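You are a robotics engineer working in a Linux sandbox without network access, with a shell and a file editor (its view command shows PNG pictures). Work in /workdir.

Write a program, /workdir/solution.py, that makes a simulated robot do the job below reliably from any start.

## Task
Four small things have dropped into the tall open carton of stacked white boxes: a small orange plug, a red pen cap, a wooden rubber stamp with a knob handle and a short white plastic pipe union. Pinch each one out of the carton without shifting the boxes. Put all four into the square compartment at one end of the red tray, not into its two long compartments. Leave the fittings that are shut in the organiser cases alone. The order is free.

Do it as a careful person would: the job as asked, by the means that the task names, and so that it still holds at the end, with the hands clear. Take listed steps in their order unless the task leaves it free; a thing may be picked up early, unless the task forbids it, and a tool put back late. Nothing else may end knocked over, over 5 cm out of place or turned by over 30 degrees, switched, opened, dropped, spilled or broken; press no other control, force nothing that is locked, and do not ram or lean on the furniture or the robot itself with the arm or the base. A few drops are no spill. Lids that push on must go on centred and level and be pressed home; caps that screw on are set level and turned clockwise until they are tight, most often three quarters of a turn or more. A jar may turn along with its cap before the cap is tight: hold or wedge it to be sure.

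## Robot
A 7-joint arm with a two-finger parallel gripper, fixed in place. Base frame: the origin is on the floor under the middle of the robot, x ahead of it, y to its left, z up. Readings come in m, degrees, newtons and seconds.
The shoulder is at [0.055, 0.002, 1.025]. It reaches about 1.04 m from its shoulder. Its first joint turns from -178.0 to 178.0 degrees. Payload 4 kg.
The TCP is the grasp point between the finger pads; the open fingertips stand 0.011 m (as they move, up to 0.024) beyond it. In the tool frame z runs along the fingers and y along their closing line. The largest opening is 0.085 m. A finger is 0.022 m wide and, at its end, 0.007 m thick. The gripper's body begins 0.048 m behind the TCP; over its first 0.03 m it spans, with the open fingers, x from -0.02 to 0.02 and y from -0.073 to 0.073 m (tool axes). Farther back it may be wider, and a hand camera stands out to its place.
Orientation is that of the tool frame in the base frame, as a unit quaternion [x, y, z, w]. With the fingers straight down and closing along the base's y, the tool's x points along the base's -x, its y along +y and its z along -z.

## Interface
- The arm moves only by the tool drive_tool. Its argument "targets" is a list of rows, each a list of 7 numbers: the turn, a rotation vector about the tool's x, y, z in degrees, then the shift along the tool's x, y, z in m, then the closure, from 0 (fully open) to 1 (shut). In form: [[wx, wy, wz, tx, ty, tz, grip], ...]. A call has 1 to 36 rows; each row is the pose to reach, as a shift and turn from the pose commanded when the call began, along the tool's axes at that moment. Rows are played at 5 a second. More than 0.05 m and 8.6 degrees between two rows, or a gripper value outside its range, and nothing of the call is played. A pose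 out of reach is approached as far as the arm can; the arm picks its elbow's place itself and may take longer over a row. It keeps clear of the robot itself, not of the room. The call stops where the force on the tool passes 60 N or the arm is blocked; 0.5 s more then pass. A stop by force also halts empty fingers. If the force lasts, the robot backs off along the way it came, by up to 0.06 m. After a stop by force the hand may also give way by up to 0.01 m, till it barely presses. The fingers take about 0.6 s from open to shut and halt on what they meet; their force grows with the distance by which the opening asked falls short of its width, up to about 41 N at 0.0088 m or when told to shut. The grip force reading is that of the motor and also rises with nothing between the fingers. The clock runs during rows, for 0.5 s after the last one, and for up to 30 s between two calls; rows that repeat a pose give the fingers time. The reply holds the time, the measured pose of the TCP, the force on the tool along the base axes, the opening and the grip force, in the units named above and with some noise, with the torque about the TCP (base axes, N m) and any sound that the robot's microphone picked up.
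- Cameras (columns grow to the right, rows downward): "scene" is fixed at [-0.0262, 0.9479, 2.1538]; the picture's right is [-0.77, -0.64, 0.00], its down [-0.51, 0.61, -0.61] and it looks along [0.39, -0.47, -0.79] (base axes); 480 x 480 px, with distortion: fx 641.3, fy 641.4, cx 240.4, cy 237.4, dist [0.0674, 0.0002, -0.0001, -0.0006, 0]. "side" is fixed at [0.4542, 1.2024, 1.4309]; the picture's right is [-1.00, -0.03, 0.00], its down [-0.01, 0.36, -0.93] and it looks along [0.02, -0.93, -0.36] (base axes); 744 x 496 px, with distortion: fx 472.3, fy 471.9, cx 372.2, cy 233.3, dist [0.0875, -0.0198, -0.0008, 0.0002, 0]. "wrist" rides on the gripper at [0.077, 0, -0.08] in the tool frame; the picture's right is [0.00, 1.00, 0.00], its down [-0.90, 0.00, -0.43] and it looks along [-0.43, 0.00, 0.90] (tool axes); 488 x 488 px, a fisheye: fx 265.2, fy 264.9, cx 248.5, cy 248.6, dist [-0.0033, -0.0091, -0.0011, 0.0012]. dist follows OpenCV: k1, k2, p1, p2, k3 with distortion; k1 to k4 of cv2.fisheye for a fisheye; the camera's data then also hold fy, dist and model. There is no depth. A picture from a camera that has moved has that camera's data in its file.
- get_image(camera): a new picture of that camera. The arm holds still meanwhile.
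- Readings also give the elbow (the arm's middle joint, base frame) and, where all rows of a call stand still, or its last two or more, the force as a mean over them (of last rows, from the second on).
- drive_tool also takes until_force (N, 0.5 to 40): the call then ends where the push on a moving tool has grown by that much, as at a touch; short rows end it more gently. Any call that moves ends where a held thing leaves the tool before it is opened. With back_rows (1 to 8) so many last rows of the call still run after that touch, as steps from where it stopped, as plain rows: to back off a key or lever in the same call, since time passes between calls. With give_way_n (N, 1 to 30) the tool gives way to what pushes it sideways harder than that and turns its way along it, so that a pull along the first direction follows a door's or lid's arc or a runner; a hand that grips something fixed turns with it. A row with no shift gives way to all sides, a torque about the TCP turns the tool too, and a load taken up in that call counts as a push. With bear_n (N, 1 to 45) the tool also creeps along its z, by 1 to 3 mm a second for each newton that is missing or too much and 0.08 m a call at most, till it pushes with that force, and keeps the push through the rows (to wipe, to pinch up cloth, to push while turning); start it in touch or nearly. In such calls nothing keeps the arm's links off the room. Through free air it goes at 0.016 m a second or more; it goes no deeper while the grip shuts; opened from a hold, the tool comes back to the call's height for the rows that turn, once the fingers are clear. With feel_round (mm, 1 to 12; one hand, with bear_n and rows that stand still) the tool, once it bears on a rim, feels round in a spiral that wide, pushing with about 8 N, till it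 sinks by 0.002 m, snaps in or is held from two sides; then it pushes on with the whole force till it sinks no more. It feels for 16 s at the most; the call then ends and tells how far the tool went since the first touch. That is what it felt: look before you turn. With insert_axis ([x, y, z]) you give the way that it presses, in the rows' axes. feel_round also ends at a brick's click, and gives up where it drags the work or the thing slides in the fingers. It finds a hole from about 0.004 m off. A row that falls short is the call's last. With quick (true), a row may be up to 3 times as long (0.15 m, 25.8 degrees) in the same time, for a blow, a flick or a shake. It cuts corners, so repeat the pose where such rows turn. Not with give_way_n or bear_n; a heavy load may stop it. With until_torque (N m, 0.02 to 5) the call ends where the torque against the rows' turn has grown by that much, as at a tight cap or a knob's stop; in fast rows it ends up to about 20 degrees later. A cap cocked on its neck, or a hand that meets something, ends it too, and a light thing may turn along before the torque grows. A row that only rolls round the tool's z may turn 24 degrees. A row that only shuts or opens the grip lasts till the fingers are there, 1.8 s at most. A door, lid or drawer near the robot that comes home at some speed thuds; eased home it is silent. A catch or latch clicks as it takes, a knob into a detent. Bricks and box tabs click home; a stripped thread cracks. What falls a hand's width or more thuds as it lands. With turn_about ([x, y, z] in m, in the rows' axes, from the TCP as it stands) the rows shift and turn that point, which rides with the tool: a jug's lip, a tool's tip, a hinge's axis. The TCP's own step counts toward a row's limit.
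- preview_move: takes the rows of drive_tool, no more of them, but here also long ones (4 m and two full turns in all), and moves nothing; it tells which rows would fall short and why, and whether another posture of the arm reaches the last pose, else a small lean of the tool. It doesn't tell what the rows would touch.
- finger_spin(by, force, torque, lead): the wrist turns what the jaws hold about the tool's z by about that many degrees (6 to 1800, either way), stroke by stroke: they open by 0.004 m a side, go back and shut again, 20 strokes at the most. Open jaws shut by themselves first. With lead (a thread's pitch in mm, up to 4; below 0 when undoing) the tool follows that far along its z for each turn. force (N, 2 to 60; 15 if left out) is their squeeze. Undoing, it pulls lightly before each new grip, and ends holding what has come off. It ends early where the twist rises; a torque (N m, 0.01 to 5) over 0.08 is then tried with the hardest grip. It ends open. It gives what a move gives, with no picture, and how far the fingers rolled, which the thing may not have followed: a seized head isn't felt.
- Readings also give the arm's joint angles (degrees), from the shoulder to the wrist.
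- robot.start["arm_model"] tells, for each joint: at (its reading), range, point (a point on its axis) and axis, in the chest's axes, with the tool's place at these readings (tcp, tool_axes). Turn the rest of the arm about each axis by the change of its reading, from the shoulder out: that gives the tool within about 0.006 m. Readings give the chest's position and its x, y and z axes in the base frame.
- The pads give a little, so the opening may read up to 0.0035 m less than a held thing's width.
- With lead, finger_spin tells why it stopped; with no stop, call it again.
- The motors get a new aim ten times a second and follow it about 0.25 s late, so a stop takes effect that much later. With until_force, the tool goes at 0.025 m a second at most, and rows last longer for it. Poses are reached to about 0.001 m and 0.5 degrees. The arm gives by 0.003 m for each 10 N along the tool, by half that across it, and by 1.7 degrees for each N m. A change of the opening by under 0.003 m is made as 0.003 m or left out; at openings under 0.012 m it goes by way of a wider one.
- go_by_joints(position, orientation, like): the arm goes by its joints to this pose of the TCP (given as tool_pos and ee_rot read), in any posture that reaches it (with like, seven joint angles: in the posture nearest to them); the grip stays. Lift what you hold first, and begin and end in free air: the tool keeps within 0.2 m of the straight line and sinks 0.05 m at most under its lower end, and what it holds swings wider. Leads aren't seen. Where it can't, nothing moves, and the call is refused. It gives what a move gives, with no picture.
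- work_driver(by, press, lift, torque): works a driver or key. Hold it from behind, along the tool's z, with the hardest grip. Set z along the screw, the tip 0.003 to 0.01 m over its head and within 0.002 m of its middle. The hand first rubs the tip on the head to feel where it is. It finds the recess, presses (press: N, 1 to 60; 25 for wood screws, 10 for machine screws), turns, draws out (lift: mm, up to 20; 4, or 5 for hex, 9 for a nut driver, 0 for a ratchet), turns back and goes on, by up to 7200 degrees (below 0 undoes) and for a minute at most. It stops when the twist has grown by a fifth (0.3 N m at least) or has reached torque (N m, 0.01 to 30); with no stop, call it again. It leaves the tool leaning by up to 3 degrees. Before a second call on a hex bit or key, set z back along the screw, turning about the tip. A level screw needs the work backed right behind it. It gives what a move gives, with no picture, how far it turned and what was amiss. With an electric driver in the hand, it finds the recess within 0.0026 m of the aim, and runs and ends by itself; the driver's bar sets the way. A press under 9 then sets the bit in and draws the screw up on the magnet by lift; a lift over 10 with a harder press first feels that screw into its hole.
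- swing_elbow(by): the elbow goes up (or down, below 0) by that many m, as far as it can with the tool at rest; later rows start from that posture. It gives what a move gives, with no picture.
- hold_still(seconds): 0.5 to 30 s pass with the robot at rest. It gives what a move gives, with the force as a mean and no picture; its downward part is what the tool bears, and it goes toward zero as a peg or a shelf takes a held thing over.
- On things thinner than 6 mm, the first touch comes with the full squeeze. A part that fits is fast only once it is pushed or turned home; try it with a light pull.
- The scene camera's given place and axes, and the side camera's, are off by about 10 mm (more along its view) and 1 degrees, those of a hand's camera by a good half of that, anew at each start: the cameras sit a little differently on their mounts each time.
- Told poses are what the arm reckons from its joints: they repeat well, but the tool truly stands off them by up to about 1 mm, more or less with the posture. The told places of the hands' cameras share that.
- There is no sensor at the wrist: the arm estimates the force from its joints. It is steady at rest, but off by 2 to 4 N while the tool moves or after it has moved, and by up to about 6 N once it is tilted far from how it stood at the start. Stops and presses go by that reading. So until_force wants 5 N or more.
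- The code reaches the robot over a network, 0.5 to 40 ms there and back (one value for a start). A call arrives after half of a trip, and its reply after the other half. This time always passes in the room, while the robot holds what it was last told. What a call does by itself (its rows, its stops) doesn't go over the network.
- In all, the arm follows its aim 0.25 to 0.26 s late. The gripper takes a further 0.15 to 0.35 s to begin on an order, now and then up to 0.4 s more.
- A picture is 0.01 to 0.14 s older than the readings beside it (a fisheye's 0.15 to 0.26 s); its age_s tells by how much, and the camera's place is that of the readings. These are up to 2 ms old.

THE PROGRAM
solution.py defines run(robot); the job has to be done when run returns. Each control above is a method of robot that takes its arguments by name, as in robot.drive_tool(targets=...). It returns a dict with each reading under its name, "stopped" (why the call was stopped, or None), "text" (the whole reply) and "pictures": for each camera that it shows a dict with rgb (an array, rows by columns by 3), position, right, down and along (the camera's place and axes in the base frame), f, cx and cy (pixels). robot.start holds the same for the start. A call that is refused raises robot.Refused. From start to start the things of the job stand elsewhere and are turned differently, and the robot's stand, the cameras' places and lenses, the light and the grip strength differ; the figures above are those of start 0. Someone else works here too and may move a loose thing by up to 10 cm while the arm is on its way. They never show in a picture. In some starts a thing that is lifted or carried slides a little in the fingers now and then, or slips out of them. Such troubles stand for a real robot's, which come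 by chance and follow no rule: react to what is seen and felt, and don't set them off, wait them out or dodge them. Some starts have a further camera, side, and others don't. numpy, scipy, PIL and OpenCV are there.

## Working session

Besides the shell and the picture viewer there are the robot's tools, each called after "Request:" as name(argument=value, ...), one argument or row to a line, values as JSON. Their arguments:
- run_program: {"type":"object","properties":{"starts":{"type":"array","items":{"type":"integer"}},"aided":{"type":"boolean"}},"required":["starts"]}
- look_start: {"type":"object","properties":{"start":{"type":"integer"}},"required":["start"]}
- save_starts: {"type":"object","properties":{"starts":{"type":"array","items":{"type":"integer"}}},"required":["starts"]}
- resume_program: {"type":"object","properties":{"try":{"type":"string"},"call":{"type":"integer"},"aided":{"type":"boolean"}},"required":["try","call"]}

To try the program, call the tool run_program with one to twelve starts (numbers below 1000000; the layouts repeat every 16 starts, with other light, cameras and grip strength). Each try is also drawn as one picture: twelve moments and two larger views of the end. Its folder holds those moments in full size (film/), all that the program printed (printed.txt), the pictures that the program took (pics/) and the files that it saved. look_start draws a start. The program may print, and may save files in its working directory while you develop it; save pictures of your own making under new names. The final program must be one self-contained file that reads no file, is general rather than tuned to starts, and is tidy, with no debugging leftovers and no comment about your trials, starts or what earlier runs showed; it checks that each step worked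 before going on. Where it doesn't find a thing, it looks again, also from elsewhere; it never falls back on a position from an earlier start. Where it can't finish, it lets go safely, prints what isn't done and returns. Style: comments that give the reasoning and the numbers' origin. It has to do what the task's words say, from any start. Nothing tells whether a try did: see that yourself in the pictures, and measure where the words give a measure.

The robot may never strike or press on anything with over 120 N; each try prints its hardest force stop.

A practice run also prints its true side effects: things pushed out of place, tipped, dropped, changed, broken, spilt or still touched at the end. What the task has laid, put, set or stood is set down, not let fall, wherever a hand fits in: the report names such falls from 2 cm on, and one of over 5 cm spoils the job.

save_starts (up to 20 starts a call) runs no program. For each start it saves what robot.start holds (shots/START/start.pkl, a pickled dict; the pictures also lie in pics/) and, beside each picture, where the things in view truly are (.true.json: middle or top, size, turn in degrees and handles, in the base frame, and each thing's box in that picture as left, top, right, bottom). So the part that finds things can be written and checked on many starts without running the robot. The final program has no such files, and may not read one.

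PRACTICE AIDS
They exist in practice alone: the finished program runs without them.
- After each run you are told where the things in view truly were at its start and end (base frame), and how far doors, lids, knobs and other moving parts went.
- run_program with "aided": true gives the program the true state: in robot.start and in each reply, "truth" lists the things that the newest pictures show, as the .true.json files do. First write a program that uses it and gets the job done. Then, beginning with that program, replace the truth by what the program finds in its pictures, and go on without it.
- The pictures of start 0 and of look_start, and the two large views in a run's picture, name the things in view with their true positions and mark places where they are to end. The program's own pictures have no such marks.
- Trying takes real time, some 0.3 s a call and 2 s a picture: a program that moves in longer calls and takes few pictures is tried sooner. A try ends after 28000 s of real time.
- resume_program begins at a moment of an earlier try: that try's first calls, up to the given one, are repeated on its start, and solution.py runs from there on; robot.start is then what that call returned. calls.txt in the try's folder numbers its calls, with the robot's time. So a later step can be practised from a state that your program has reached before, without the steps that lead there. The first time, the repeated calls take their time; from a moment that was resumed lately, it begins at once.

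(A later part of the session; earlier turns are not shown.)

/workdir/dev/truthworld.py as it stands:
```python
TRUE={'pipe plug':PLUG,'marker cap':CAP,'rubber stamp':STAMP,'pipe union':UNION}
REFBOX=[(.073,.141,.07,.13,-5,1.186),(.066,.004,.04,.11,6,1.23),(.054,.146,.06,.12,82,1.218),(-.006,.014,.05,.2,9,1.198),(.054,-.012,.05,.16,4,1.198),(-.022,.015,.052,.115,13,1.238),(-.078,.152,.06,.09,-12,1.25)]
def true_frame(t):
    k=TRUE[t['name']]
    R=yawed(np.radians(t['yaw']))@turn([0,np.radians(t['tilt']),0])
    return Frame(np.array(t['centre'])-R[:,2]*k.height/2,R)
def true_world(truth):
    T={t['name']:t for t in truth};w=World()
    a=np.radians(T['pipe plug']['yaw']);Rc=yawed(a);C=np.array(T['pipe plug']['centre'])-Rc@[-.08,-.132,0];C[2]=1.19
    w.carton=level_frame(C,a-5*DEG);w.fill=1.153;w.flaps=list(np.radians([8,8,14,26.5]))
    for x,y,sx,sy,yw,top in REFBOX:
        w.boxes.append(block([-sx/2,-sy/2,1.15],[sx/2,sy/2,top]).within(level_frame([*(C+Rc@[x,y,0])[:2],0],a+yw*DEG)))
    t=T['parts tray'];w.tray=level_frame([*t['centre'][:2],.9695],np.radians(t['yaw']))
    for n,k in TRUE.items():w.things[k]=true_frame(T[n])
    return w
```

```bash
cd /workdir && cat src/5_see.py
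```

```text
# --------------------------------------------------------------------------------------------------- pictures

BINS = 12       # of an edge's direction in a picture, 15 degrees each

# Ranges of hue and saturation, wide enough for the cameras' colour casts and for the tray's red glow.
RED, CARDBOARD = (-10, 16, 0.5, 1), (14, 48, 0.25, 1)
COLOURS = {PLUG: (5, 32, 0.55, 1), CAP: (-12, 12, 0.5, 1), STAMP: (14, 46, 0.3, 0.85), UNION: (-180, 180, 0, 0.55)}


def to_hsv(rgb):
    """Hue in degrees (red is 0), saturation and brightness."""
    hsv = cv2.cvtColor(cv2.GaussianBlur(rgb.astype(np.float32), (0, 0), 1.0), cv2.COLOR_RGB2HSV)
    hsv[..., 0] = (hsv[..., 0] + 180) % 360 - 180
    return hsv


def coloured(hsv, colour):
    return ((hsv[..., 0] >= colour[0]) & (hsv[..., 0] <= colour[1])
            & (hsv[..., 1] >= colour[2]) & (hsv[..., 1] <= colour[3]))


class View:
    """One picture of the hand's camera, a fisheye."""

    def __init__(self, picture, tool, opening, mount):
        self.picture, self.rgb, self.tool, self.opening = picture, picture["rgb"], tool, opening
        axes = np.column_stack([picture["right"], picture["down"], picture["along"]])
        self.told = Frame(np.array(picture["position"], float), Rotation.from_matrix(axes).as_matrix())
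        self.focal, self.centre = np.array([picture["f"], picture["fy"]]), np.array([picture["cx"], picture["cy"]])
        self.lens = np.array(picture["dist"][:4], float)
        self.hsv = to_hsv(self.rgb)[..., :2].astype(np.float16)
        self.remount(mount)

    def remount(self, mount):
        """Correct the camera's told frame, and mark the pixels that show neither the hand nor the lens's dark rim."""
        self.frame = self.told @ mount
        self.free = np.zeros(self.rgb.shape[:2], np.uint8)
        cv2.circle(self.free, self.centre.round().astype(int), int(self.focal[0]), 1, -1)
        for part in hand_parts(self.opening):
            cv2.fillConvexPoly(self.free, cv2.convexHull(self.project(self.tool.out(part)).round().astype(np.int32)), 0)
        self.free = cv2.erode(self.free, np.ones((7, 7)), borderValue=0)

    def project(self, points):
        x, y, z = np.moveaxis(self.frame.into(points), -1, 0).astype(np.float32)
        k, off_axis = self.lens.astype(np.float32), np.sqrt(x * x + y * y) + np.float32(1e-9)
        angle = np.minimum(np.arctan2(off_axis, z), 1.5)
        square = angle * angle
        scale = angle * (1 + square * (k[0] + square * (k[1] + square * (k[2] + square * k[3])))) / off_axis
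        return np.stack([x * scale, y * scale], -1) * self.focal.astype(np.float32) + self.centre.astype(np.float32)

    def own_rays(self, pixels):
        """Directions in the camera's axes."""
        bent = (np.asarray(pixels, float) - self.centre) / self.focal
        angles = np.linspace(0, 1.5, 600)
        radii = angles * np.polyval([*self.lens[::-1], 1], angles ** 2)
        angle = np.interp(np.linalg.norm(bent, axis=-1), radii, angles)
        return np.concatenate([unit(bent) * np.sin(angle)[..., None], np.cos(angle)[..., None]], -1)

    def rays(self, pixels):
        return self.own_rays(pixels) @ self.frame.R.T

    def cells(self, pixels):
        """Row and column of each pixel; those outside the picture get its border, which is never free."""
        return tuple(np.clip(pixels[..., 1 - i] + 0.5, 0, self.free.shape[i] - 1).astype(np.int32) for i in (0, 1))

    def sees(self, points, solids):
        return (self.free[self.cells(self.project(points))] > 0) & ~hidden(solids, self.frame.p, points)

    def shows(self, points, colour):
        return coloured(self.hsv[self.cells(self.project(points))], colour)

    @cached_property
    def features(self):
        """SIFT features well away from the hand, whose place in the picture isn't known before the calibration."""
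        points, descriptors = cv2.SIFT_create(1200, contrastThreshold=0.015).detectAndCompute(
            cv2.cvtColor(self.rgb, cv2.COLOR_RGB2GRAY), cv2.erode(self.free, np.ones((41, 41))))
        # OpenCV's SIFT doubles the picture first, which shifts its points by a quarter pixel.
        return self.own_rays(np.array([point.pt for point in points]).reshape(-1, 2) - 0.25), descriptors

    @cached_property
    def edges(self):
        """Thin edges to a fraction of a pixel: their places, normals and strengths (0 to 1)."""
        # Grain grows with the root of the light, so this scale treats shade and sun alike.
        image = cv2.GaussianBlur(self.rgb.astype(np.float32), (0, 0), 0.9)
        light = np.sqrt(cv2.GaussianBlur(image, (0, 0), 8) + 40)
        gx, gy = cv2.Sobel(image, -1, 1, 0) / light, cv2.Sobel(image, -1, 0, 1) / light
        xx, yy, xy = (gx * gx).sum(2), (gy * gy).sum(2), 2 * (gx * gy).sum(2)
        normal, size = bearing(np.arctan2(xy, xx - yy) / 2), np.sqrt(xx + yy + np.hypot(xx - yy, xy))
        size /= np.percentile(size[self.free > 0], 25)
        steps = (normal * np.minimum(size * 30, 30000)[..., None]).astype(np.int16)
        on_edge = cv2.Canny(steps[..., 0], steps[..., 1], 45, 90, L2gradient=True) > 0
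        places, normal, peak = np.argwhere(on_edge)[:, ::-1], normal[on_edge], size[on_edge]
        before, after = (ndimage.map_coordinates(size, (places + s * normal).T[::-1], order=1) for s in (-1, 1))
        shift = np.clip((before - after) / (2 * (before + after - 2 * peak) - 1e-9), -0.6, 0.6)
        return (places + normal * shift[:, None]).astype(np.float32), normal, np.minimum(peak / 5, 1)

    @lru_cache(maxsize=12)
    def edge_tables(self):
        """For each bin of direction and each pixel: the nearest edge within 20 degrees, and how dense such edges are.

        They take 6 MB, so they are kept for no more views than one fit uses.
        """
        places, normals, strengths = self.edges
        nearest, density = [], []
        for wanted in bearing(np.arange(BINS) * np.pi / BINS):
            alike = np.flatnonzero(np.abs(normals @ wanted) > np.cos(20 * DEG))
            index, weight = np.zeros(self.free.shape, np.int32), np.zeros(self.free.shape, np.float32)
            index[self.cells(places[alike])], weight[self.cells(places[alike])] = alike, strengths[alike]
            labels = cv2.distanceTransformWithLabels((weight == 0).astype(np.uint8), cv2.DIST_L2, 5,
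                                                     labelType=cv2.DIST_LABEL_PIXEL)[1]
            nearest.append(np.append(0, index[weight > 0])[labels].astype(np.uint16))
            density.append(cv2.GaussianBlur(weight, (0, 0), 8)[::4, ::4].copy())
        return np.array(nearest), np.array(density)

    def across(self, points, tangents):
        """The normals, in the picture, of edges that run along these tangents."""
        along = unit(self.project(points + 0.001 * tangents) - self.project(points))
        return np.stack([along[..., 1], -along[..., 0]], -1)

    def match(self, pixels, normals, scale):
        """For each expected edge: the offset of the nearest like one, its fit (0 to 1), and the fit by chance."""
        (places, _, strengths), (nearest, density) = self.edges, self.edge_tables()
        bins = np.round(np.arctan2(normals[..., 1], normals[..., 0]) * BINS / np.pi).astype(np.int32) % BINS
        rows, columns = self.cells(pixels)
        index, free = nearest[bins, rows, columns], self.free[rows, columns]
        dx, dy = places[index, 0] - pixels[..., 0], places[index, 1] - pixels[..., 1]
        offset, aside = dx * normals[..., 0] + dy * normals[..., 1], dx * normals[..., 1] - dy * normals[..., 0]
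        fit = strengths[index] * np.exp(-(offset / scale) ** 2 / 2 - (aside / (scale + 1)) ** 2 / 2)
        chance = 1 - np.exp(-np.float32(2.5 * scale) * density[bins, rows // 4, columns // 4])
        return offset, fit * free, chance * free


def calibrate(views):
    """The camera's true frame in its told one, and the points in the room that the views agree on.

    The arm's poses are good to a millimetre, so the mount is the one correction that makes the rays through
    matching features meet. Turning the hand between the views tells its shift from that of the room.
    """
    matcher, pairs = cv2.BFMatcher(), []
    for (i, first), (j, second) in itertools.combinations(enumerate(views), 2):
        apart = np.linalg.norm(first.told.p - second.told.p)
        if apart > 0.015 and min(len(first.features[0]), len(second.features[0])) > 2:
            pairs += [(i, best.queryIdx, j, best.trainIdx)
                      for best, next_best in matcher.knnMatch(first.features[1], second.features[1], k=2)
                      if best.distance < 0.7 * next_best.distance]
    if len(pairs) < 60:
        raise Trouble("too few features to calibrate the camera")
    i, a, j, b = np.array(pairs).T
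    offsets = np.cumsum([0] + [len(view.features[0]) for view in views])
    a, b, rays = a + offsets[i], b + offsets[j], np.vstack([view.features[0] for view in views])
    told, owner = stacked([view.told for view in views]), np.repeat(np.arange(len(views)), np.diff(offsets))

    def lines(x):
        cameras = told @ Frame(x[3:], turn(x[:3]))
        return cameras.p[owner], np.einsum("nij,nj->ni", cameras.R[owner], rays)

    def misses(x):
        eyes, directions = lines(x)
        first, second = (np.cross(eyes[b] - eyes[a], directions[k]) for k in (a, b))
        angles = (first * directions[b]).sum(1) / np.sqrt((first ** 2 + second ** 2).sum(1) + 1e-12)
        return angles * views[0].focal[0]

    def costs(x, pixels):
        # Misses of more than some pixels count ever less. The last six terms keep the mount near its told place
        # (1 degree, 10 mm), the more firmly the fewer views there are to fix it.
        miss = misses(x)
        return np.append(np.sign(miss) * pixels * np.sqrt(np.log1p((miss / pixels) ** 2)),
                         40 / len(views) ** 2 * x / np.repeat([DEG, 0.01], 3))

    x = np.zeros(6)
    for pixels in (2, 0.3):
        x = least_squares(costs, x, args=(pixels,), x_scale=0.01).x

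    # A point counts if one feature meets its matches in two other views there, at a usable angle.
    eyes, directions = lines(x)
    base, cosine = eyes[b] - eyes[a], (directions[a] * directions[b]).sum(1)
    depth = (base * (directions[a] - cosine[:, None] * directions[b])).sum(1) / (1 - cosine ** 2 + 1e-12)
    good = (np.abs(misses(x)) < 0.7) & (cosine < np.cos(8 * DEG)) & (depth > 0.1) & (depth < 1)
    points = (eyes[a] + depth[:, None] * directions[a])[good]
    repeated = cKDTree(points).query(points, k=3)[0][:, 2] < 0.004
    return Frame(x[3:], turn(x[:3])), points[repeated]


# ------------------------------------------------------------------------------------------ fitting the models

@dataclass(frozen=True, eq=False)
class Outline:
    """Short pieces of a model's possible edges, each with the normals of the two faces that meet there."""
    points: np.ndarray
    tangents: np.ndarray
    faces: np.ndarray
    solids: list            # which hide parts of it

    def __add__(self, other):
        return Outline(np.vstack([self.points, other.points]), np.vstack([self.tangents, other.tangents]),
                       np.vstack([self.faces, other.faces]), self.solids + other.solids)

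    def seen_from(self, eye, frame):
        """Points and tangents of the pieces that show: the silhouette, and sharp creases turned to the eye."""
        sight = unit(frame.into(eye) - self.points)
        facing = np.einsum("nkj,nj->nk", self.faces, sight) > 0
        sharp = (self.faces[:, 0] * self.faces[:, 1]).sum(1) < 0.6
        shown = np.flatnonzero(np.where(sharp, facing.any(1), facing[:, 0] != facing[:, 1])
                               & (np.abs((self.tangents * sight).sum(1)) < 0.95))
        shown = shown[~hidden(self.solids, frame.into(eye), self.points[shown])]
        return frame.out(self.points[shown]), self.tangents[shown] @ frame.R.T


def straight_edge(start, end, faces, step):
    start, end = np.array(start, float), np.array(end, float)
    count = max(1, round(np.linalg.norm(end - start) / step))
    return Outline(start + (np.arange(count)[:, None] + 0.5) / count * (end - start),
                   np.tile(unit(end - start), (count, 1)), np.tile(np.array(faces, float), (count, 1, 1)), [])


def joined(outlines):
    return sum(outlines[1:], outlines[0])


def box_outline(solid, step):
    edges = []
    for axis, first, second in itertools.product(range(3), (-1, 1), (-1, 1)):
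        along = solid.frame.R[:, axis] * solid.half[axis]
        faces = np.roll(solid.frame.R.T, -axis, 0)[1:] * [[first], [second]]
        middle = solid.frame.p + np.roll(solid.half, -axis)[1:] @ faces
        edges.append(straight_edge(middle - along, middle + along, faces, step))
    return replace(joined(edges), solids=[solid.shrunk(0.0005)])


@lru_cache(maxsize=None)
def thing_outline(kind):
    """Lines along its sides every 7.5 degrees, a ring at each bend of its profile, and its base; pieces of 3 mm."""
    profile = np.array(((0, kind.profile[0][1]),) + kind.profile + ((kind.bore, kind.height),)
                       + ((kind.bore, kind.height - 0.01),) * int(kind.bore > 0))
    if kind is UNION:
        profile = np.vstack([[[kind.bore, 0.01], [kind.bore, 0]], profile[1:]])
    normals = unit(np.diff(profile, axis=0))[:, ::-1] * [1, -1]
    parts = []

    def around(pair, angle):
        return np.append(pair[0] * bearing(angle), pair[1])

    for (low, high), normal in zip(zip(profile, profile[1:]), normals):
        if high[1] > low[1]:
            for angle in np.arange(48) * 7.5 * DEG:
                faces = [around(normal, angle + side * 3.75 * DEG) for side in (-1, 1)]
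                parts.append(straight_edge(around(low, angle), around(high, angle), faces, 0.003))
    for (radius, z), below, above in zip(profile[1:], normals, normals[1:]):
        if below[0] * above[1] > below[1] * above[0] and not (kind.base and z == kind.base[2]):
            angles = np.linspace(0, 2 * np.pi, round(2 * np.pi * radius / 0.003), endpoint=False)
            parts.append(Outline(np.array([around((radius, z), a) for a in angles]),
                                 np.array([around((1, 0), a + np.pi / 2) for a in angles]),
                                 np.array([[around(below, a), around(above, a)] for a in angles]), []))
    if kind.base:
        parts.append(box_outline(kind.solids[-1], 0.003))
    cores = [block([-min(r0, r1)] * 2 + [z0], [min(r0, r1)] * 2 + [z1], round=True).shrunk(0.0005)
             for (r0, z0), (r1, z1) in zip(kind.profile, kind.profile[1:]) if z1 > z0]
    outline = joined(parts)
    return replace(outline, solids=outline.solids + cores)


def showing(outline, frame, view, solids):
    points, tangents = outline.seen_from(view.frame.p, frame)
    seen = view.sees(points, solids)
    return points[seen], tangents[seen]


def agreement(outline, frame, views, solids, scale=1.0):
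    """The share of an outline's showing pieces that lie on edges beyond chance, and how many show."""
    total, count = 0.0, 0
    for view in views:
        points, tangents = showing(outline, frame, view, solids)
        _, fit, chance = view.match(view.project(points), view.across(points, tangents), scale)
        total, count = total + (fit - chance).sum(), count + len(points)
    return total / (count + 10), count


# What a fit may change: turns about x, y, z, then shifts along them.
ON_FLOOR, UPRIGHT, FREE = [2, 3, 4], [2, 3, 4, 5], [0, 1, 2, 3, 4, 5]


def refine(outline, frame, views, solids, freedom, scales=(3, 2, 1.4, 1)):
    """Move a model till its edges lie on those of the pictures (least squares, heeding ever nearer edges only)."""
    for scale in scales:
        pieces = [[frame.inverse.out(points), tangents @ frame.R]
                  for points, tangents in (showing(outline, frame, view, solids) for view in views)]
        for _ in range(3):
            pivot = frame.out([outline.points.mean(0)])[0]
            # A little damping (a pixel's worth for 2 degrees or 1 mm) holds what the edges leave open.
            normal, pull = np.diag(np.repeat([1 / (2 * DEG), 1 / 0.001], 3) ** 2), np.zeros(6)
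            for view, (points, tangents) in zip(views, pieces):
                points, tangents = frame.out(points), tangents @ frame.R.T
                pixels, normals = view.project(points), view.across(points, tangents)
                offset, fit, _ = view.match(pixels, normals, scale)
                sideways = unit(np.cross(points - view.frame.p, tangents))
                gain = ((view.project(points + 0.001 * sideways) - pixels) * normals).sum(1) / 0.001
                rows = gain[:, None] * np.c_[np.cross(points - pivot, sideways), sideways]
                normal, pull = normal + (rows.T * fit) @ rows, pull + (rows.T * fit) @ offset
            step = np.zeros(6)
            step[freedom] = np.linalg.solve(normal[np.ix_(freedom, freedom)], pull[freedom])
            frame = Frame(pivot + step[3:] + turn(step[:3]) @ (frame.p - pivot), turn(step[:3]) @ frame.R)
    return frame
```

```bash
cd /workdir && cat dev/lib.py | head -120; cat runs/025_start100/printed.txt; tail -60 runs/025_start100/calls.txt | cut -c1-150; ls runs/025_start100/pics | tr '\n' ' '
```

```text
import sys,pickle,json,time,glob,os
os.environ['OMP_NUM_THREADS']=os.environ['OPENBLAS_NUM_THREADS']='1'
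for _f in sorted(glob.glob('/workdir/src/[1-9]*.py'))+['/workdir/dev/truthworld.py']: exec(compile(open(_f).read(),_f,'exec'))
np.set_printoptions(precision=4,suppress=True,linewidth=200)
ID=Frame(np.zeros(3),np.eye(3))
def load(run,tags=None,cal=True):
    D=pickle.load(open(f'/workdir/runs/{run}/log.pkl','rb'));V=[]
    for r in D['log']:
        if 'wrist' in r['pictures'] and (tags is None or r['tag'].split()[0] in tags):
            s=r['state'];v=View(r['pictures']['wrist'],Frame(np.array(s['tool_pos']),Rotation.from_quat(s['ee_rot']).as_matrix()),s['gripper_width'],ID)
            v.tag=r['tag'];v.truth={t['name']:t for t in r.get('truth',[])};v.state=s;V.append(v)
    if cal:
        f=f'/workdir/dev/cache/{run}.npy'
        if not os.path.exists(f):
            m,_=calibrate([v for v in V if v.tag.split()[0] in('sweep','carton','tray','hover','over','left','end','lifted','survey')]);np.save(f,np.c_[m.p,m.R])
        a=np.load(f);D['mount']=Frame(a[:,0],a[:,1:])
        for v in V:v.remount(D['mount'])
    return D,V
def draw(v,items,centre=None,half=60,zoom=3,edges=False,gain=1):
    im=np.clip(v.rgb[...,::-1]*float(gain),0,255).astype(np.uint8);c=np.array([244,244]) if centre is None else v.project(centre)
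    o=np.clip(c-half,0,488-2*half).astype(int);im=cv2.resize(im[o[1]:o[1]+2*half,o[0]:o[0]+2*half],None,fx=zoom,fy=zoom,interpolation=cv2.INTER_CUBIC)
    P=lambda u:((u-o+.5)*zoom-.5).round().astype(int)
    if edges:
        for u in P(v.edges[0]):
            if 0<=u[0]<im.shape[1] and 0<=u[1]<im.shape[0]: im[u[1],u[0]]=(255,255,0)
    for pts,col in items:
        for u in P(v.project(pts)):cv2.circle(im,(int(u[0]),int(u[1])),1,col,-1)
    return im
def sheet(ims,n,f='w.png'):
    ims=list(ims);ims+=[ims[0]*0]*(-len(ims)%n);cv2.imwrite('/workdir/dev/'+f,np.vstack([np.hstack(ims[i:i+n]) for i in range(0,len(ims),n)]))
def world_of(S):
    w=World();F=lambda f:None if f is None else Frame(*f);w.tray,w.carton,w.flaps,w.fill=F(S['tray']),F(S['carton']),S['flaps'],S['fill']
    w.boxes,w.clutter=[[Solid(F(f),h,r) for f,h,r in S[k]] for k in('boxes','clutter')];w.things={k:F(S['things'][k.name]) for k in KINDS if k.name in S['things']};return w
def load2(run):
    D=pickle.load(open(f'/workdir/runs/{run}/log.pkl','rb'));V={};m=Frame(*D['world']['mount'])
    for i,r in enumerate(D['log']):
        if 'wrist' in r['pictures']:
            s=r['state'];v=View(r['pictures']['wrist'],Frame(np.array(s['tool_pos']),Rotation.from_quat(s['ee_rot']).as_matrix()),s['gripper_width'],m)
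            v.tag=r['tag'];v.truth={t['name']:t for t in r.get('truth',[])};v.state=s;v.world=r['world'];v.call=r['call'];V[i]=v
    return D,V
def layout(run):
    s=int(run.split('start')[1].split('_')[0])%16
    return true_world(json.load(open(f'/workdir/shots/{s}/pics/000_scene.true.json'))['things'])
def plan_map(w,tw,scale=700):
    im=np.zeros((int(.95*scale),int(.65*scale),3),np.uint8);c=tw.carton;P=lambda q:np.c_[(.4+q[:,0])*scale,(.3-q[:,1])*scale].astype(np.int32)
    for b in tw.boxes:
        for p in P(c.into(b.frame.out(rim_outline(b.half[:2],.005).points))):im[p[1],p[0]]=255
    for b in sorted(w.obstacles(),key=lambda b:b.frame.p[2]+b.half[2]):
        q=c.into(b.frame.out(grid([-1,1],[-1,1],[-1,1])*b.half));cv2.polylines(im,[cv2.convexHull(P(q))],True,[int(x) for x in cv2.applyColorMap(np.uint8([[np.clip((q[:,2].max()+.27)/.36*255,0,255)]]),cv2.COLORMAP_TURBO)[0,0]],1)
    return im
the orange plug slipped; looking again
the orange plug slipped; looking again
the red pen cap slipped; looking again
no clear grasp for the red pen cap; looking again
All four things are in the square compartment.
268 591.2 s drive_tool
269 591.2 s get_image
270 593.4 s drive_tool
271 594.5 s drive_tool
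272 595.6 s drive_tool
273 599.1 s drive_tool
274 602.1 s drive_tool
275 602.1 s get_image
276 609.0 s drive_tool
277 610.4 s swing_elbow
278 610.4 s get_image
279 614.7 s go_by_joints
280 615.7 s hold_still
281 615.8 s get_image
282 619.9 s go_by_joints
283 620.9 s hold_still
284 621.0 s get_image
285 625.3 s go_by_joints
286 626.3 s hold_still
287 626.4 s get_image
288 638.2 s drive_tool
289 642.6 s drive_tool
290 646.2 s drive_tool
291 648.2 s drive_tool
292 650.3 s drive_tool
293 650.4 s get_image
294 656.1 s drive_tool
295 658.2 s drive_tool
296 658.2 s get_image
297 661.6 s drive_tool
298 661.6 s get_image
299 663.8 s drive_tool
300 663.9 s get_image
301 668.2 s drive_tool
302 668.3 s get_image
303 677.0 s drive_tool
304 677.0 s get_image
305 680.2 s drive_tool
306 680.2 s get_image
307 682.6 s drive_tool
308 682.6 s get_image
309 685.0 s drive_tool
310 685.0 s get_image
311 693.3 s drive_tool
312 693.3 s get_image
313 696.7 s drive_tool
314 696.7 s get_image
315 701.8 s go_by_joints
316 702.8 s hold_still
317 702.8 s get_image
318 707.5 s go_by_joints
319 708.5 s hold_still
320 708.5 s get_image
321 718.8 s go_by_joints
322 719.8 s hold_still
323 719.8 s get_image
324 723.2 s drive_tool
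325 723.2 s get_image
326 727.4 s drive_tool
327 727.5 s get_image
000_scene.json 000_scene.png 000_side.json 000_side.png 000_wrist.json 000_wrist.png 001_scene.json 001_scene.png 008_wrist.json 008_wrist.png 011_wrist.json 011_wrist.png 015_wrist.json 015_wrist.png 020_wrist.json 020_wrist.png 024_wrist.json 024_wrist.png 027_wrist.json 027_wrist.png 031_wrist.json 031_wrist.png 035_wrist.json 035_wrist.png 038_wrist.json 038_wrist.png 042_wrist.json 042_wrist.png 046_wrist.json 046_wrist.png 050_wrist.json 050_wrist.png 052_wrist.json 052_wrist.png 055_wrist.json 055_wrist.png 057_wrist.json 057_wrist.png 060_wrist.json 060_wrist.png 062_wrist.json 062_wrist.png 065_wrist.json 065_wrist.png 067_wrist.json 067_wrist.png 071_wrist.json 071_wrist.png 075_wrist.json 075_wrist.png 077_wrist.json 077_wrist.png 080_wrist.json 080_wrist.png 083_wrist.json 083_wrist.png 087_wrist.json 087_wrist.png 090_wrist.json 090_wrist.png 100_wrist.json 100_wrist.png 104_wrist.json 104_wrist.png 107_wrist.json 107_wrist.png 110_wrist.json 110_wrist.png 123_wrist.json 123_wrist.png 126_wrist.json 126_wrist.png 136_wrist.json 136_wrist.png 147_wrist.json 147_wrist.png 149_wrist.json 149_wrist.png 152_wrist.json 152_wrist.png 156_wrist.json 156_wrist.png 161_wrist.json 161_wrist.png 164_wrist.json 164_wrist.png 174_wrist.json 174_wrist.png 178_wrist.json 178_wrist.png 181_wrist.json 181_wrist.png 185_wrist.json 185_wrist.png 187_wrist.json 187_wrist.png 189_wrist.json 189_wrist.png 193_wrist.json 193_wrist.png 196_wrist.json 196_wrist.png 201_wrist.json 201_wrist.png 203_wrist.json 203_wrist.png 209_wrist.json 209_wrist.png 216_wrist.json 216_wrist.png 219_wrist.json 219_wrist.png 223_wrist.json 223_wrist.png 226_wrist.json 226_wrist.png 229_wrist.json 229_wrist.png 231_wrist.json 231_wrist.png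 234_wrist.json 234_wrist.png 237_wrist.json 237_wrist.png 240_wrist.json 240_wrist.png 244_wrist.json 244_wrist.png 246_wrist.json 246_wrist.png 248_wrist.json 248_wrist.png 250_wrist.json 250_wrist.png 252_wrist.json 252_wrist.png 254_wrist.json 254_wrist.png 257_wrist.json 257_wrist.png 260_wrist.json 260_wrist.png 263_wrist.json 263_wrist.png 266_wrist.json 266_wrist.png 268_wrist.json 268_wrist.png 270_wrist.json 270_wrist.png 273_wrist.json 273_wrist.png 275_wrist.json 275_wrist.png 277_wrist.json 277_wrist.png 280_wrist.json 280_wrist.png 283_wrist.json 283_wrist.png 287_wrist.json 287_wrist.png 290_wrist.json 290_wrist.png 294_wrist.json 294_wrist.png 296_wrist.json 296_wrist.png 298_wrist.json 298_wrist.png 300_wrist.json 300_wrist.png 303_wrist.json 303_wrist.png 308_wrist.json 308_wrist.png 310_wrist.json 310_wrist.png 313_wrist.json 313_wrist.png 319_wrist.json 319_wrist.png 322_wrist.json 322_wrist.png 325_wrist.json 325_wrist.png 328_wrist.json 328_wrist.png 332_wrist.json 332_wrist.png 338_wrist.json 338_wrist.png 342_wrist.json 342_wrist.png 344_wrist.json 344_wrist.png 346_wrist.json 346_wrist.png 348_wrist.json 348_wrist.png 350_wrist.json 350_wrist.png 352_wrist.json 352_wrist.png 354_wrist.json 354_wrist.png 356_wrist.json 356_wrist.png 359_wrist.json 359_wrist.png 361_wrist.json 361_wrist.png 364_wrist.json 364_wrist.png 367_wrist.json 367_wrist.png 370_wrist.json 370_wrist.png 372_wrist.json 372_wrist.png 374_wrist.json 374_wrist.png 
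```

```bash
cd /workdir && cat src/3_world.py
```

```text
# ------------------------------------------------------------------------------------------------- the things

@dataclass(frozen=True)
class Hold:
    """A way to take a thing between the pads."""
    z: float                # of the middle of the pinch, in the thing's frame
    width: float
    cost: float = 0.0       # of a hold that is less sure
    along: int = None       # the thing's axis along which the pads shut, or None for any line across its z
    x: float = 0.0


@dataclass(frozen=True, eq=False)
class Kind:
    """A thing turned about its z, with its foot at z = 0."""
    name: str
    profile: tuple          # (radius, z) from the foot up
    bore: float             # radius of the hole in its top, or 0
    base: tuple             # half length, half width and height of a block under it, or ()
    slack: float            # by how much the pads may turn it; the longer it is, the more room that takes
    holds: tuple

    @property
    def height(self):
        return self.profile[-1][1]

    def middle(self, frame):
        return frame.p + frame.R[:, 2] * self.height / 2

    def shift(self, first, second):
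        """How far its ends, or a corner of its base, lie apart in two frames. A half turn changes nothing."""
        ends = np.array([[0, 0, 0], [0, 0, self.height], self.base or (0, 0, 0)])
        same = [ends, ends * [-1, -1, 1]] + [[0, 0, self.height] - ends] * (self is UNION)
        return min(np.linalg.norm(first.out(ends) - second.out(other), axis=1).max() for other in same)

    @cached_property
    def solids(self):
        parts = [block([-max(r0, r1)] * 2 + [z0], [max(r0, r1)] * 2 + [z1], round=True)
                 for (r0, z0), (r1, z1) in zip(self.profile, self.profile[1:]) if z1 > z0]
        if self.base:
            parts.append(block([-self.base[0], -self.base[1], 0], self.base))
        return parts

    @cached_property
    def points(self):
        radii, heights = np.array(self.profile).T
        levels = [(np.interp(z, heights, radii), z) for z in np.arange(heights[0] + 0.004, heights[-1], 0.008)]
        foot = [(r, heights[0]) for r in np.arange(0.002, radii[0] - 0.003, 0.007)]
        parts = [tube_points(r, z, z, 0.006)[::2] for r, z in foot + levels + list(self.profile)]
        if self.base:
            parts.append(box_points([-self.base[0], -self.base[1], 0], self.base, 0.0075))
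        return np.vstack(parts)

    @cached_property
    def rests(self):
        """The frames in which it can rest with its middle over the origin of a level floor, upright first."""
        def on_its_side(low_radius, roll):
            # It rolls on its widest part near the foot and on the part near the top that touches next.
            z0 = self.base[2] if self.base else max(z for r, z in self.profile if r == low_radius)
            dip = min(np.arctan2(low_radius - r, z - z0) for r, z in self.profile if z > z0)
            lies_flat = z0 > self.height / 2
            return turn([0, np.pi / 2 + (0 if lies_flat else dip), 0]) @ yawed(roll)

        if self.base:
            axes = [np.eye(3), on_its_side(self.base[1], np.pi / 2), on_its_side(self.base[0], 0)]
        else:
            axes = [np.eye(3), on_its_side(max(r for r, z in self.profile), 0)]
            if self.profile[0][0] != self.profile[-1][0]:
                axes.append(turn([0, np.pi, 0]))
        return [Frame(np.array([*(-R[:2, 2] * self.height / 2), -(self.points @ R[2]).min()]), R) for R in axes]


def resting(kind, frame):
    """The nearest frame in which a thing that is let go lies flat, on the floor that it touches now."""
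    ups = [rest.R[2] * [sx, sy, 1] for rest in kind.rests for sx, sy in ((1, 1), (-1, -1))]
    if not kind.base:
        ups = [np.append(np.hypot(*up[:2]) * unit(frame.R[2, :2]), up[2]) for up in ups]
    axes = Rotation.align_vectors([UP], [frame.R @ max(ups, key=lambda up: up @ frame.R[2])])[0].as_matrix() @ frame.R
    low = frame.out(kind.points)[:, 2].min() - (kind.points @ axes[2]).min()
    return Frame(np.append((kind.middle(frame) - axes[:, 2] * kind.height / 2)[:2], low), axes)


# The first hold of each is the one for a thing that stands free; the others serve when it lies or is hemmed in.
PLUG = Kind("orange plug", ((0.0155, 0), (0.0155, 0.002), (0.0114, 0.002), (0.0106, 0.02)), 0.0086, (), 46 * DEG,
            (Hold(0.0165, 0.023), Hold(0.002, 0.031, 0.3), Hold(0.01, 0.02, 0.1, along=2)))
CAP = Kind("red pen cap", ((0.0086, 0), (0.0086, 0.0395), (0.0068, 0.042)), 0, (), 46 * DEG,
           (Hold(0.032, 0.018), Hold(0.021, 0.018, 0.1), Hold(0.01, 0.018, 0.2), Hold(0.021, 0.042, 0.5, along=2)))
STAMP = Kind("rubber stamp", ((0.008, 0.0205), (0.008, 0.046), (0.014, 0.0585), (0.014, 0.069), (0.0115, 0.074),
                              (0.0062, 0.078)), 0, (0.0305, 0.0145, 0.0205), 25 * DEG,
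             (Hold(0.064, 0.028), Hold(0.01, 0.061, 0.3, along=0), Hold(0.039, 0.078, 0.5, along=2),
              *[Hold(0.01, 0.029, 0.3, along=1, x=x) for x in (-0.02, 0.02)],
              *[Hold(0.01, 0.0205, 0.5, along=2, x=x) for x in (-0.028, 0.028)]))
UNION = Kind("pipe union", ((0.0191, 0), (0.0191, 0.0295), (0.0222, 0.0295), (0.0222, 0.0505), (0.0191, 0.0505),
                            (0.0191, 0.08)), 0.0143, (), 25 * DEG,
             (*[Hold(0.04 + side * z, 0.038, cost) for side in (1, -1) for z, cost in ((0.029, 0), (0.036, 0.35))],
              Hold(0.04, 0.0444, 0.2), Hold(0.04, 0.08, 0.5, along=2)))
# Low things go first: for them the hand must dip deepest into the compartment, so it has to be emptiest.
KINDS = (PLUG, CAP, STAMP, UNION)

# The tray's frame lies in the middle of its rim, with x toward the square compartment.
TRAY_HALF = (0.1815, 0.0705)
TRAY_HEIGHT, TRAY_FLOOR, DIVIDER_TOP, DIVIDER_X, DIVIDER_END = 0.0875, -0.0835, -0.0165, 0.062, 0.03
SQUARE_LOW, SQUARE_HIGH = np.array([0.066, -0.066]), np.array([0.177, 0.066])

# The carton's frame lies in the middle of its rim, with y along it. Its flaps hang down outside.
CARTON_HALF, CARTON_HEIGHT, FLAP_LENGTH = (0.136, 0.216), 0.308, 0.145


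def walls(half, depth, thickness):
    """The four walls under a rectangular rim."""
    (x, y), t = half, thickness / 2
    return ([block([s * x - t, -y - t, -depth], [s * x + t, y + t, 0]) for s in (-1, 1)]
            + [block([-x - t, s * y - t, -depth], [x + t, s * y + t, 0]) for s in (-1, 1)])


TRAY_WALLS = walls(TRAY_HALF, TRAY_HEIGHT, 0.008) + [
    block([DIVIDER_X - 0.003, -TRAY_HALF[1], TRAY_FLOOR], [DIVIDER_X + 0.003, DIVIDER_END + 0.002, DIVIDER_TOP]),
    block([-TRAY_HALF[0], -0.003, TRAY_FLOOR], [DIVIDER_X, 0.003, DIVIDER_TOP])]


def flap_hinge(side):
    """Frame on the middle of one of the carton's four sides: x points out, y along the hinge. Also half its length."""
    axes = yawed(side * np.pi / 2)
    return Frame(axes[:, 0] * CARTON_HALF[side % 2], axes), CARTON_HALF[1 - side % 2]


def flap(side, angle):
    """A flap that stands off the wall by angle, filled in down to the wall so that no finger goes behind it."""
    hinge, half = flap_hinge(side)
    return [block([-0.004, -half, -FLAP_LENGTH], [0.005, half, 0]).within(hinge @ Frame(np.zeros(3), turn([0, -a, 0])))
            for a in (angle, angle / 2)]


class World:
    """What is known of the bench."""

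    def __init__(self):
        self.tray = None        # Frame
        self.carton = None      # Frame
        self.flaps = []         # angle of each flap off its wall
        self.fill = None        # height of the packed boxes' top layer in the carton
        self.boxes = []         # Solids: the boxes stacked on that layer
        self.clutter = []       # Solids: whatever else stands on and behind the bench
        self.things = {}        # Kind: Frame

    @property
    def bench(self):
        return self.tray.p[2] - TRAY_HEIGHT

    @property
    def square(self):
        """The middle of the square compartment, half way down."""
        return self.tray.out([[*(SQUARE_LOW + SQUARE_HIGH) / 2, TRAY_FLOOR / 2]])[0]

    def with_thing(self, kind, frame):
        """The world as it would be with one thing elsewhere."""
        other = copy(self)
        other.things = {**self.things, kind: frame}
        return other

    def beyond(self, points):
        """How far points lie outside the ground that the carton and the tray span, and the bearing of that way out."""
        corners = grid([-1, 1], [-1, 1], [0])
        sides = ConvexHull(np.vstack([self.carton.out(corners * [*CARTON_HALF, 0]),
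                                      self.tray.out(corners * [*TRAY_HALF, 0])])[:, :2]).equations
        distances = points[..., :2] @ sides[:, :2].T + sides[:, 2]
        return distances.max(-1), np.arctan2(sides[:, 1], sides[:, 0])[distances.argmax(-1)]

    def floors(self):
        """The level surfaces on which things stand."""
        x, y = CARTON_HALF
        return [block([-2, -2, 0], [2, 2, self.bench]),
                block([-x, -y, -CARTON_HEIGHT], [x, y, self.fill - self.carton.p[2]]).within(self.carton),
                block([-TRAY_HALF[0], -TRAY_HALF[1], -TRAY_HEIGHT], [*TRAY_HALF, TRAY_FLOOR]).within(self.tray)]

    def fixtures(self):
        carton = walls(CARTON_HALF, CARTON_HEIGHT, 0.008) + [s for i, a in enumerate(self.flaps) for s in flap(i, a)]
        return ([s.within(self.carton) for s in carton] + [s.within(self.tray) for s in TRAY_WALLS]
                + self.boxes + self.clutter)

    def thing_solids(self, but=None):
        return [solid.within(frame) for kind, frame in self.things.items() if kind is not but for solid in kind.solids]

    def obstacles(self, but=None):
        """Everything that stands up from the floors, save one thing."""
        return self.fixtures() + self.thing_solids(but)

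    def spots(self, middle, reach):
        """Points 4 mm apart on the open parts of the floors and the boxes' tops, within reach of a middle."""
        places = grid(*[np.arange(-reach, reach, 0.004)] * 2)
        places = middle[:2] + places[np.linalg.norm(places, axis=1) < reach]
        spots = []
        for floor in self.floors() + self.boxes:
            points = np.c_[places, np.full(len(places), floor.frame.p[2] + floor.half[2])]
            spots.append(points[floor.distance(points) < 1e-4])
        spots = np.vstack(spots)
        return spots[distance_to(self.floors() + self.fixtures(), spots + 0.008 * UP, 0.01) > 0.004]

    def in_square(self, kind):
        """Whether a thing lies down in the square compartment; 4 mm allow for the error of the fits."""
        if kind not in self.things:
            return False
        points = self.tray.into(self.things[kind].out(kind.points))
        return bool((points[:, :2] > SQUARE_LOW - 0.004).all() and (points[:, :2] < SQUARE_HIGH + 0.006).all()
                    and points[:, 2].min() < TRAY_FLOOR + 0.04)
```

```bash
cd /workdir/dev && cat ../runs/025_start100/pics/008_wrist.json | head -50; grep -n "CAMERA_ON_TOOL" ../src/*.py; ls ../runs/025_start100; sed -n 1,182p ../src/1_base.py
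```

```text
{"position": [0.2871, 0.3129, 1.4899], "right": [0.8659, -0.5003, -0.0037], "down": [-0.4808, -0.8302, -0.2822], "along": [0.1381, 0.2462, -0.9593], "f": 265.2, "cx": 248.5, "cy": 248.6, "fy": 264.9, "dist": [-0.0033, -0.0091, -0.0011, 0.0012], "model": "fisheye", "age_s": 0.168}../src/2_arm.py:7:CAMERA_ON_TOOL = np.array([0.077, 0.0, -0.08])
../src/4_plan.py:213:        eyes = tools.out([CAMERA_ON_TOOL])[:, 0]
calls.txt
film
film.png
pics
printed.txt
solution.py
"""Pinch four small things out of the tall carton and set them down in the tray's square compartment.

The hand's camera surveys the bench and is calibrated from that survey. Models of the carton, its boxes, the tray
and the four things are fitted to the pictures. Each grasp, path and set-down is then chosen by the room it leaves
between a model of the hand and those models, and is checked by a new picture or by the fingers' readings.

Lengths are in m and angles in radians. The sizes of the things, the tray and the carton are those that calibrated
pictures of them give; where anything stands is always found anew.
"""
import itertools
from contextlib import suppress
from copy import copy
from dataclasses import dataclass, replace
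from functools import cached_property, lru_cache

import cv2
import numpy as np
from scipy import fft, ndimage
from scipy.optimize import least_squares
from scipy.sparse import coo_matrix
from scipy.sparse.csgraph import connected_components
from scipy.spatial import ConvexHull, cKDTree
from scipy.spatial.transform import Rotation

UP = np.array([0.0, 0.0, 1.0])
DEG = np.pi / 180


class Trouble(Exception):
    """A step didn't work; the caller looks again and tries anew, or gives up."""


class NoWay(Trouble):
    """The arm can't get to a pose."""


# ---------------------------------------------------------------------------------------------------- geometry

def unit(v):
    return v / (np.linalg.norm(v, axis=-1, keepdims=True) + 1e-12)


def turn(rotvec):
    rotvec = np.array(rotvec, float)
    return Rotation.from_rotvec(rotvec.reshape(-1, 3)).as_matrix().reshape(rotvec.shape[:-1] + (3, 3))


def yawed(angle):
    return turn(np.multiply.outer(angle, UP))


def bearing(angle):
    return np.stack([np.cos(angle), np.sin(angle)], -1)


def wrap(angle):
    return (angle + np.pi) % (2 * np.pi) - np.pi


def grid(*axes):
    return np.stack(np.meshgrid(*axes, indexing="ij"), -1).reshape(-1, len(axes))


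@dataclass(frozen=True, eq=False)
class Frame:
    """A place p and axes R (columns), or a whole array of them."""
    p: np.ndarray
    R: np.ndarray

    def __matmul__(self, inner):
        return Frame(self.p + np.einsum("...ij,...j->...i", self.R, inner.p), self.R @ inner.R)

    def __getitem__(self, index):
        return Frame(self.p[index], self.R[index])

    def __len__(self):
        return len(self.p)

    @property
    def inverse(self):
        back = np.swapaxes(self.R, -1, -2)
        return Frame(-np.einsum("...ij,...j->...i", back, self.p), back)

    def out(self, points):
        """Own coordinates (n, 3) to outer ones (..., n, 3)."""
        return np.asarray(points) @ np.swapaxes(self.R, -1, -2) + self.p[..., None, :]

    def into(self, points):
        return (np.asarray(points) - self.p) @ self.R


def stacked(frames):
    """One flat array of frames from single frames or arrays of them."""
    return Frame(np.vstack([f.p.reshape(-1, 3) for f in frames]), np.vstack([f.R.reshape(-1, 3, 3) for f in frames]))


def level_frame(p, yaw=0.0):
    return Frame(np.array(p, float), yawed(yaw))


def heading_of(frame):
    return np.arctan2(frame.R[1, 0], frame.R[0, 0])


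def box_points(low, high, step):
    points = grid(*[np.linspace(a, b, max(2, round((b - a) / step) + 1)) for a, b in zip(low, high)])
    return points[(np.isclose(points, low) | np.isclose(points, high)).any(1)]


def tube_points(radius, z0, z1, step):
    angle, z = grid(np.linspace(0, 2 * np.pi, int(2 * np.pi * radius / step) + 1, endpoint=False),
                    np.linspace(z0, z1, int(abs(z1 - z0) / step) + 2)).T
    return np.c_[radius * np.cos(angle), radius * np.sin(angle), z]


@dataclass(frozen=True, eq=False)
class Solid:
    """A box, or a cylinder along its z, by its middle and half sizes."""
    frame: Frame
    half: np.ndarray
    round: bool = False

    def distance(self, points):
        q = np.abs((points - self.frame.p.astype(points.dtype)) @ self.frame.R.astype(points.dtype))
        hx, hy, hz = self.half.astype(points.dtype)
        if self.round:
            gaps = [np.hypot(q[..., 0], q[..., 1]) - hx, q[..., 2] - hz]
        else:
            gaps = [q[..., 0] - hx, q[..., 1] - hy, q[..., 2] - hz]
        return np.sqrt(sum(np.maximum(g, 0) ** 2 for g in gaps)) + np.minimum(np.maximum.reduce(gaps), 0)

    def hides(self, eye, points):
        """Whether the solid lies between an eye and each point."""
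        origin, ray = self.frame.into(eye), (points - eye) @ self.frame.R + 1e-12
        ends = (np.array([-self.half, self.half])[:, None] - origin) / ray
        enter, leave = ends.min(0).max(1), ends.max(0).min(1)
        if self.round:
            square = (ray[:, :2] ** 2).sum(1)
            nearest = -(ray[:, :2] @ origin[:2]) / square
            chord = np.sqrt(np.maximum(nearest ** 2 - (origin[:2] @ origin[:2] - self.half[0] ** 2) / square, 0))
            enter, leave = np.maximum(enter, nearest - chord), np.minimum(leave, nearest + chord)
        return np.maximum(enter, 0) < np.minimum(leave, 1)

    def shrunk(self, by):
        return replace(self, half=np.maximum(self.half - by, 1e-4))

    def within(self, outer):
        return replace(self, frame=outer @ self.frame)


def block(low, high, round=False):
    low, high = np.array(low, float), np.array(high, float)
    return Solid(level_frame((low + high) / 2), (high - low) / 2, round)


def distance_to(solids, points, far):
    """Distance of each point (..., 3) to the nearest solid; nothing beyond far matters."""
    flat = points.reshape(-1, 3).astype(np.float32)
    nearest = np.full(len(flat), far, np.float32)
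    x, y, z = flat.T.copy()
    for solid in solids:
        extent = np.abs(solid.frame.R) @ solid.half + far
        low, high = solid.frame.p - extent, solid.frame.p + extent
        near = np.flatnonzero((z < high[2]) & (x > low[0]) & (x < high[0]) & (y > low[1]) & (y < high[1]))
        if len(near):
            nearest[near] = np.minimum(nearest[near], solid.distance(flat[near]))
    return nearest.reshape(points.shape[:-1])


def hidden(solids, eye, points):
    result = np.zeros(len(points), bool)
    for solid in solids:
        result |= solid.hides(eye, points)
    return result


def clearance(solids, frames, points, far):
    """Least distance to the solids of a body (its surface points) in each of the frames."""
    batch = max(1, 200000 // len(points))
    return np.concatenate([distance_to(solids, frames[i:i + batch].out(points), far).min(-1)
                           for i in range(0, len(frames), batch)] or [np.zeros(0)])
```

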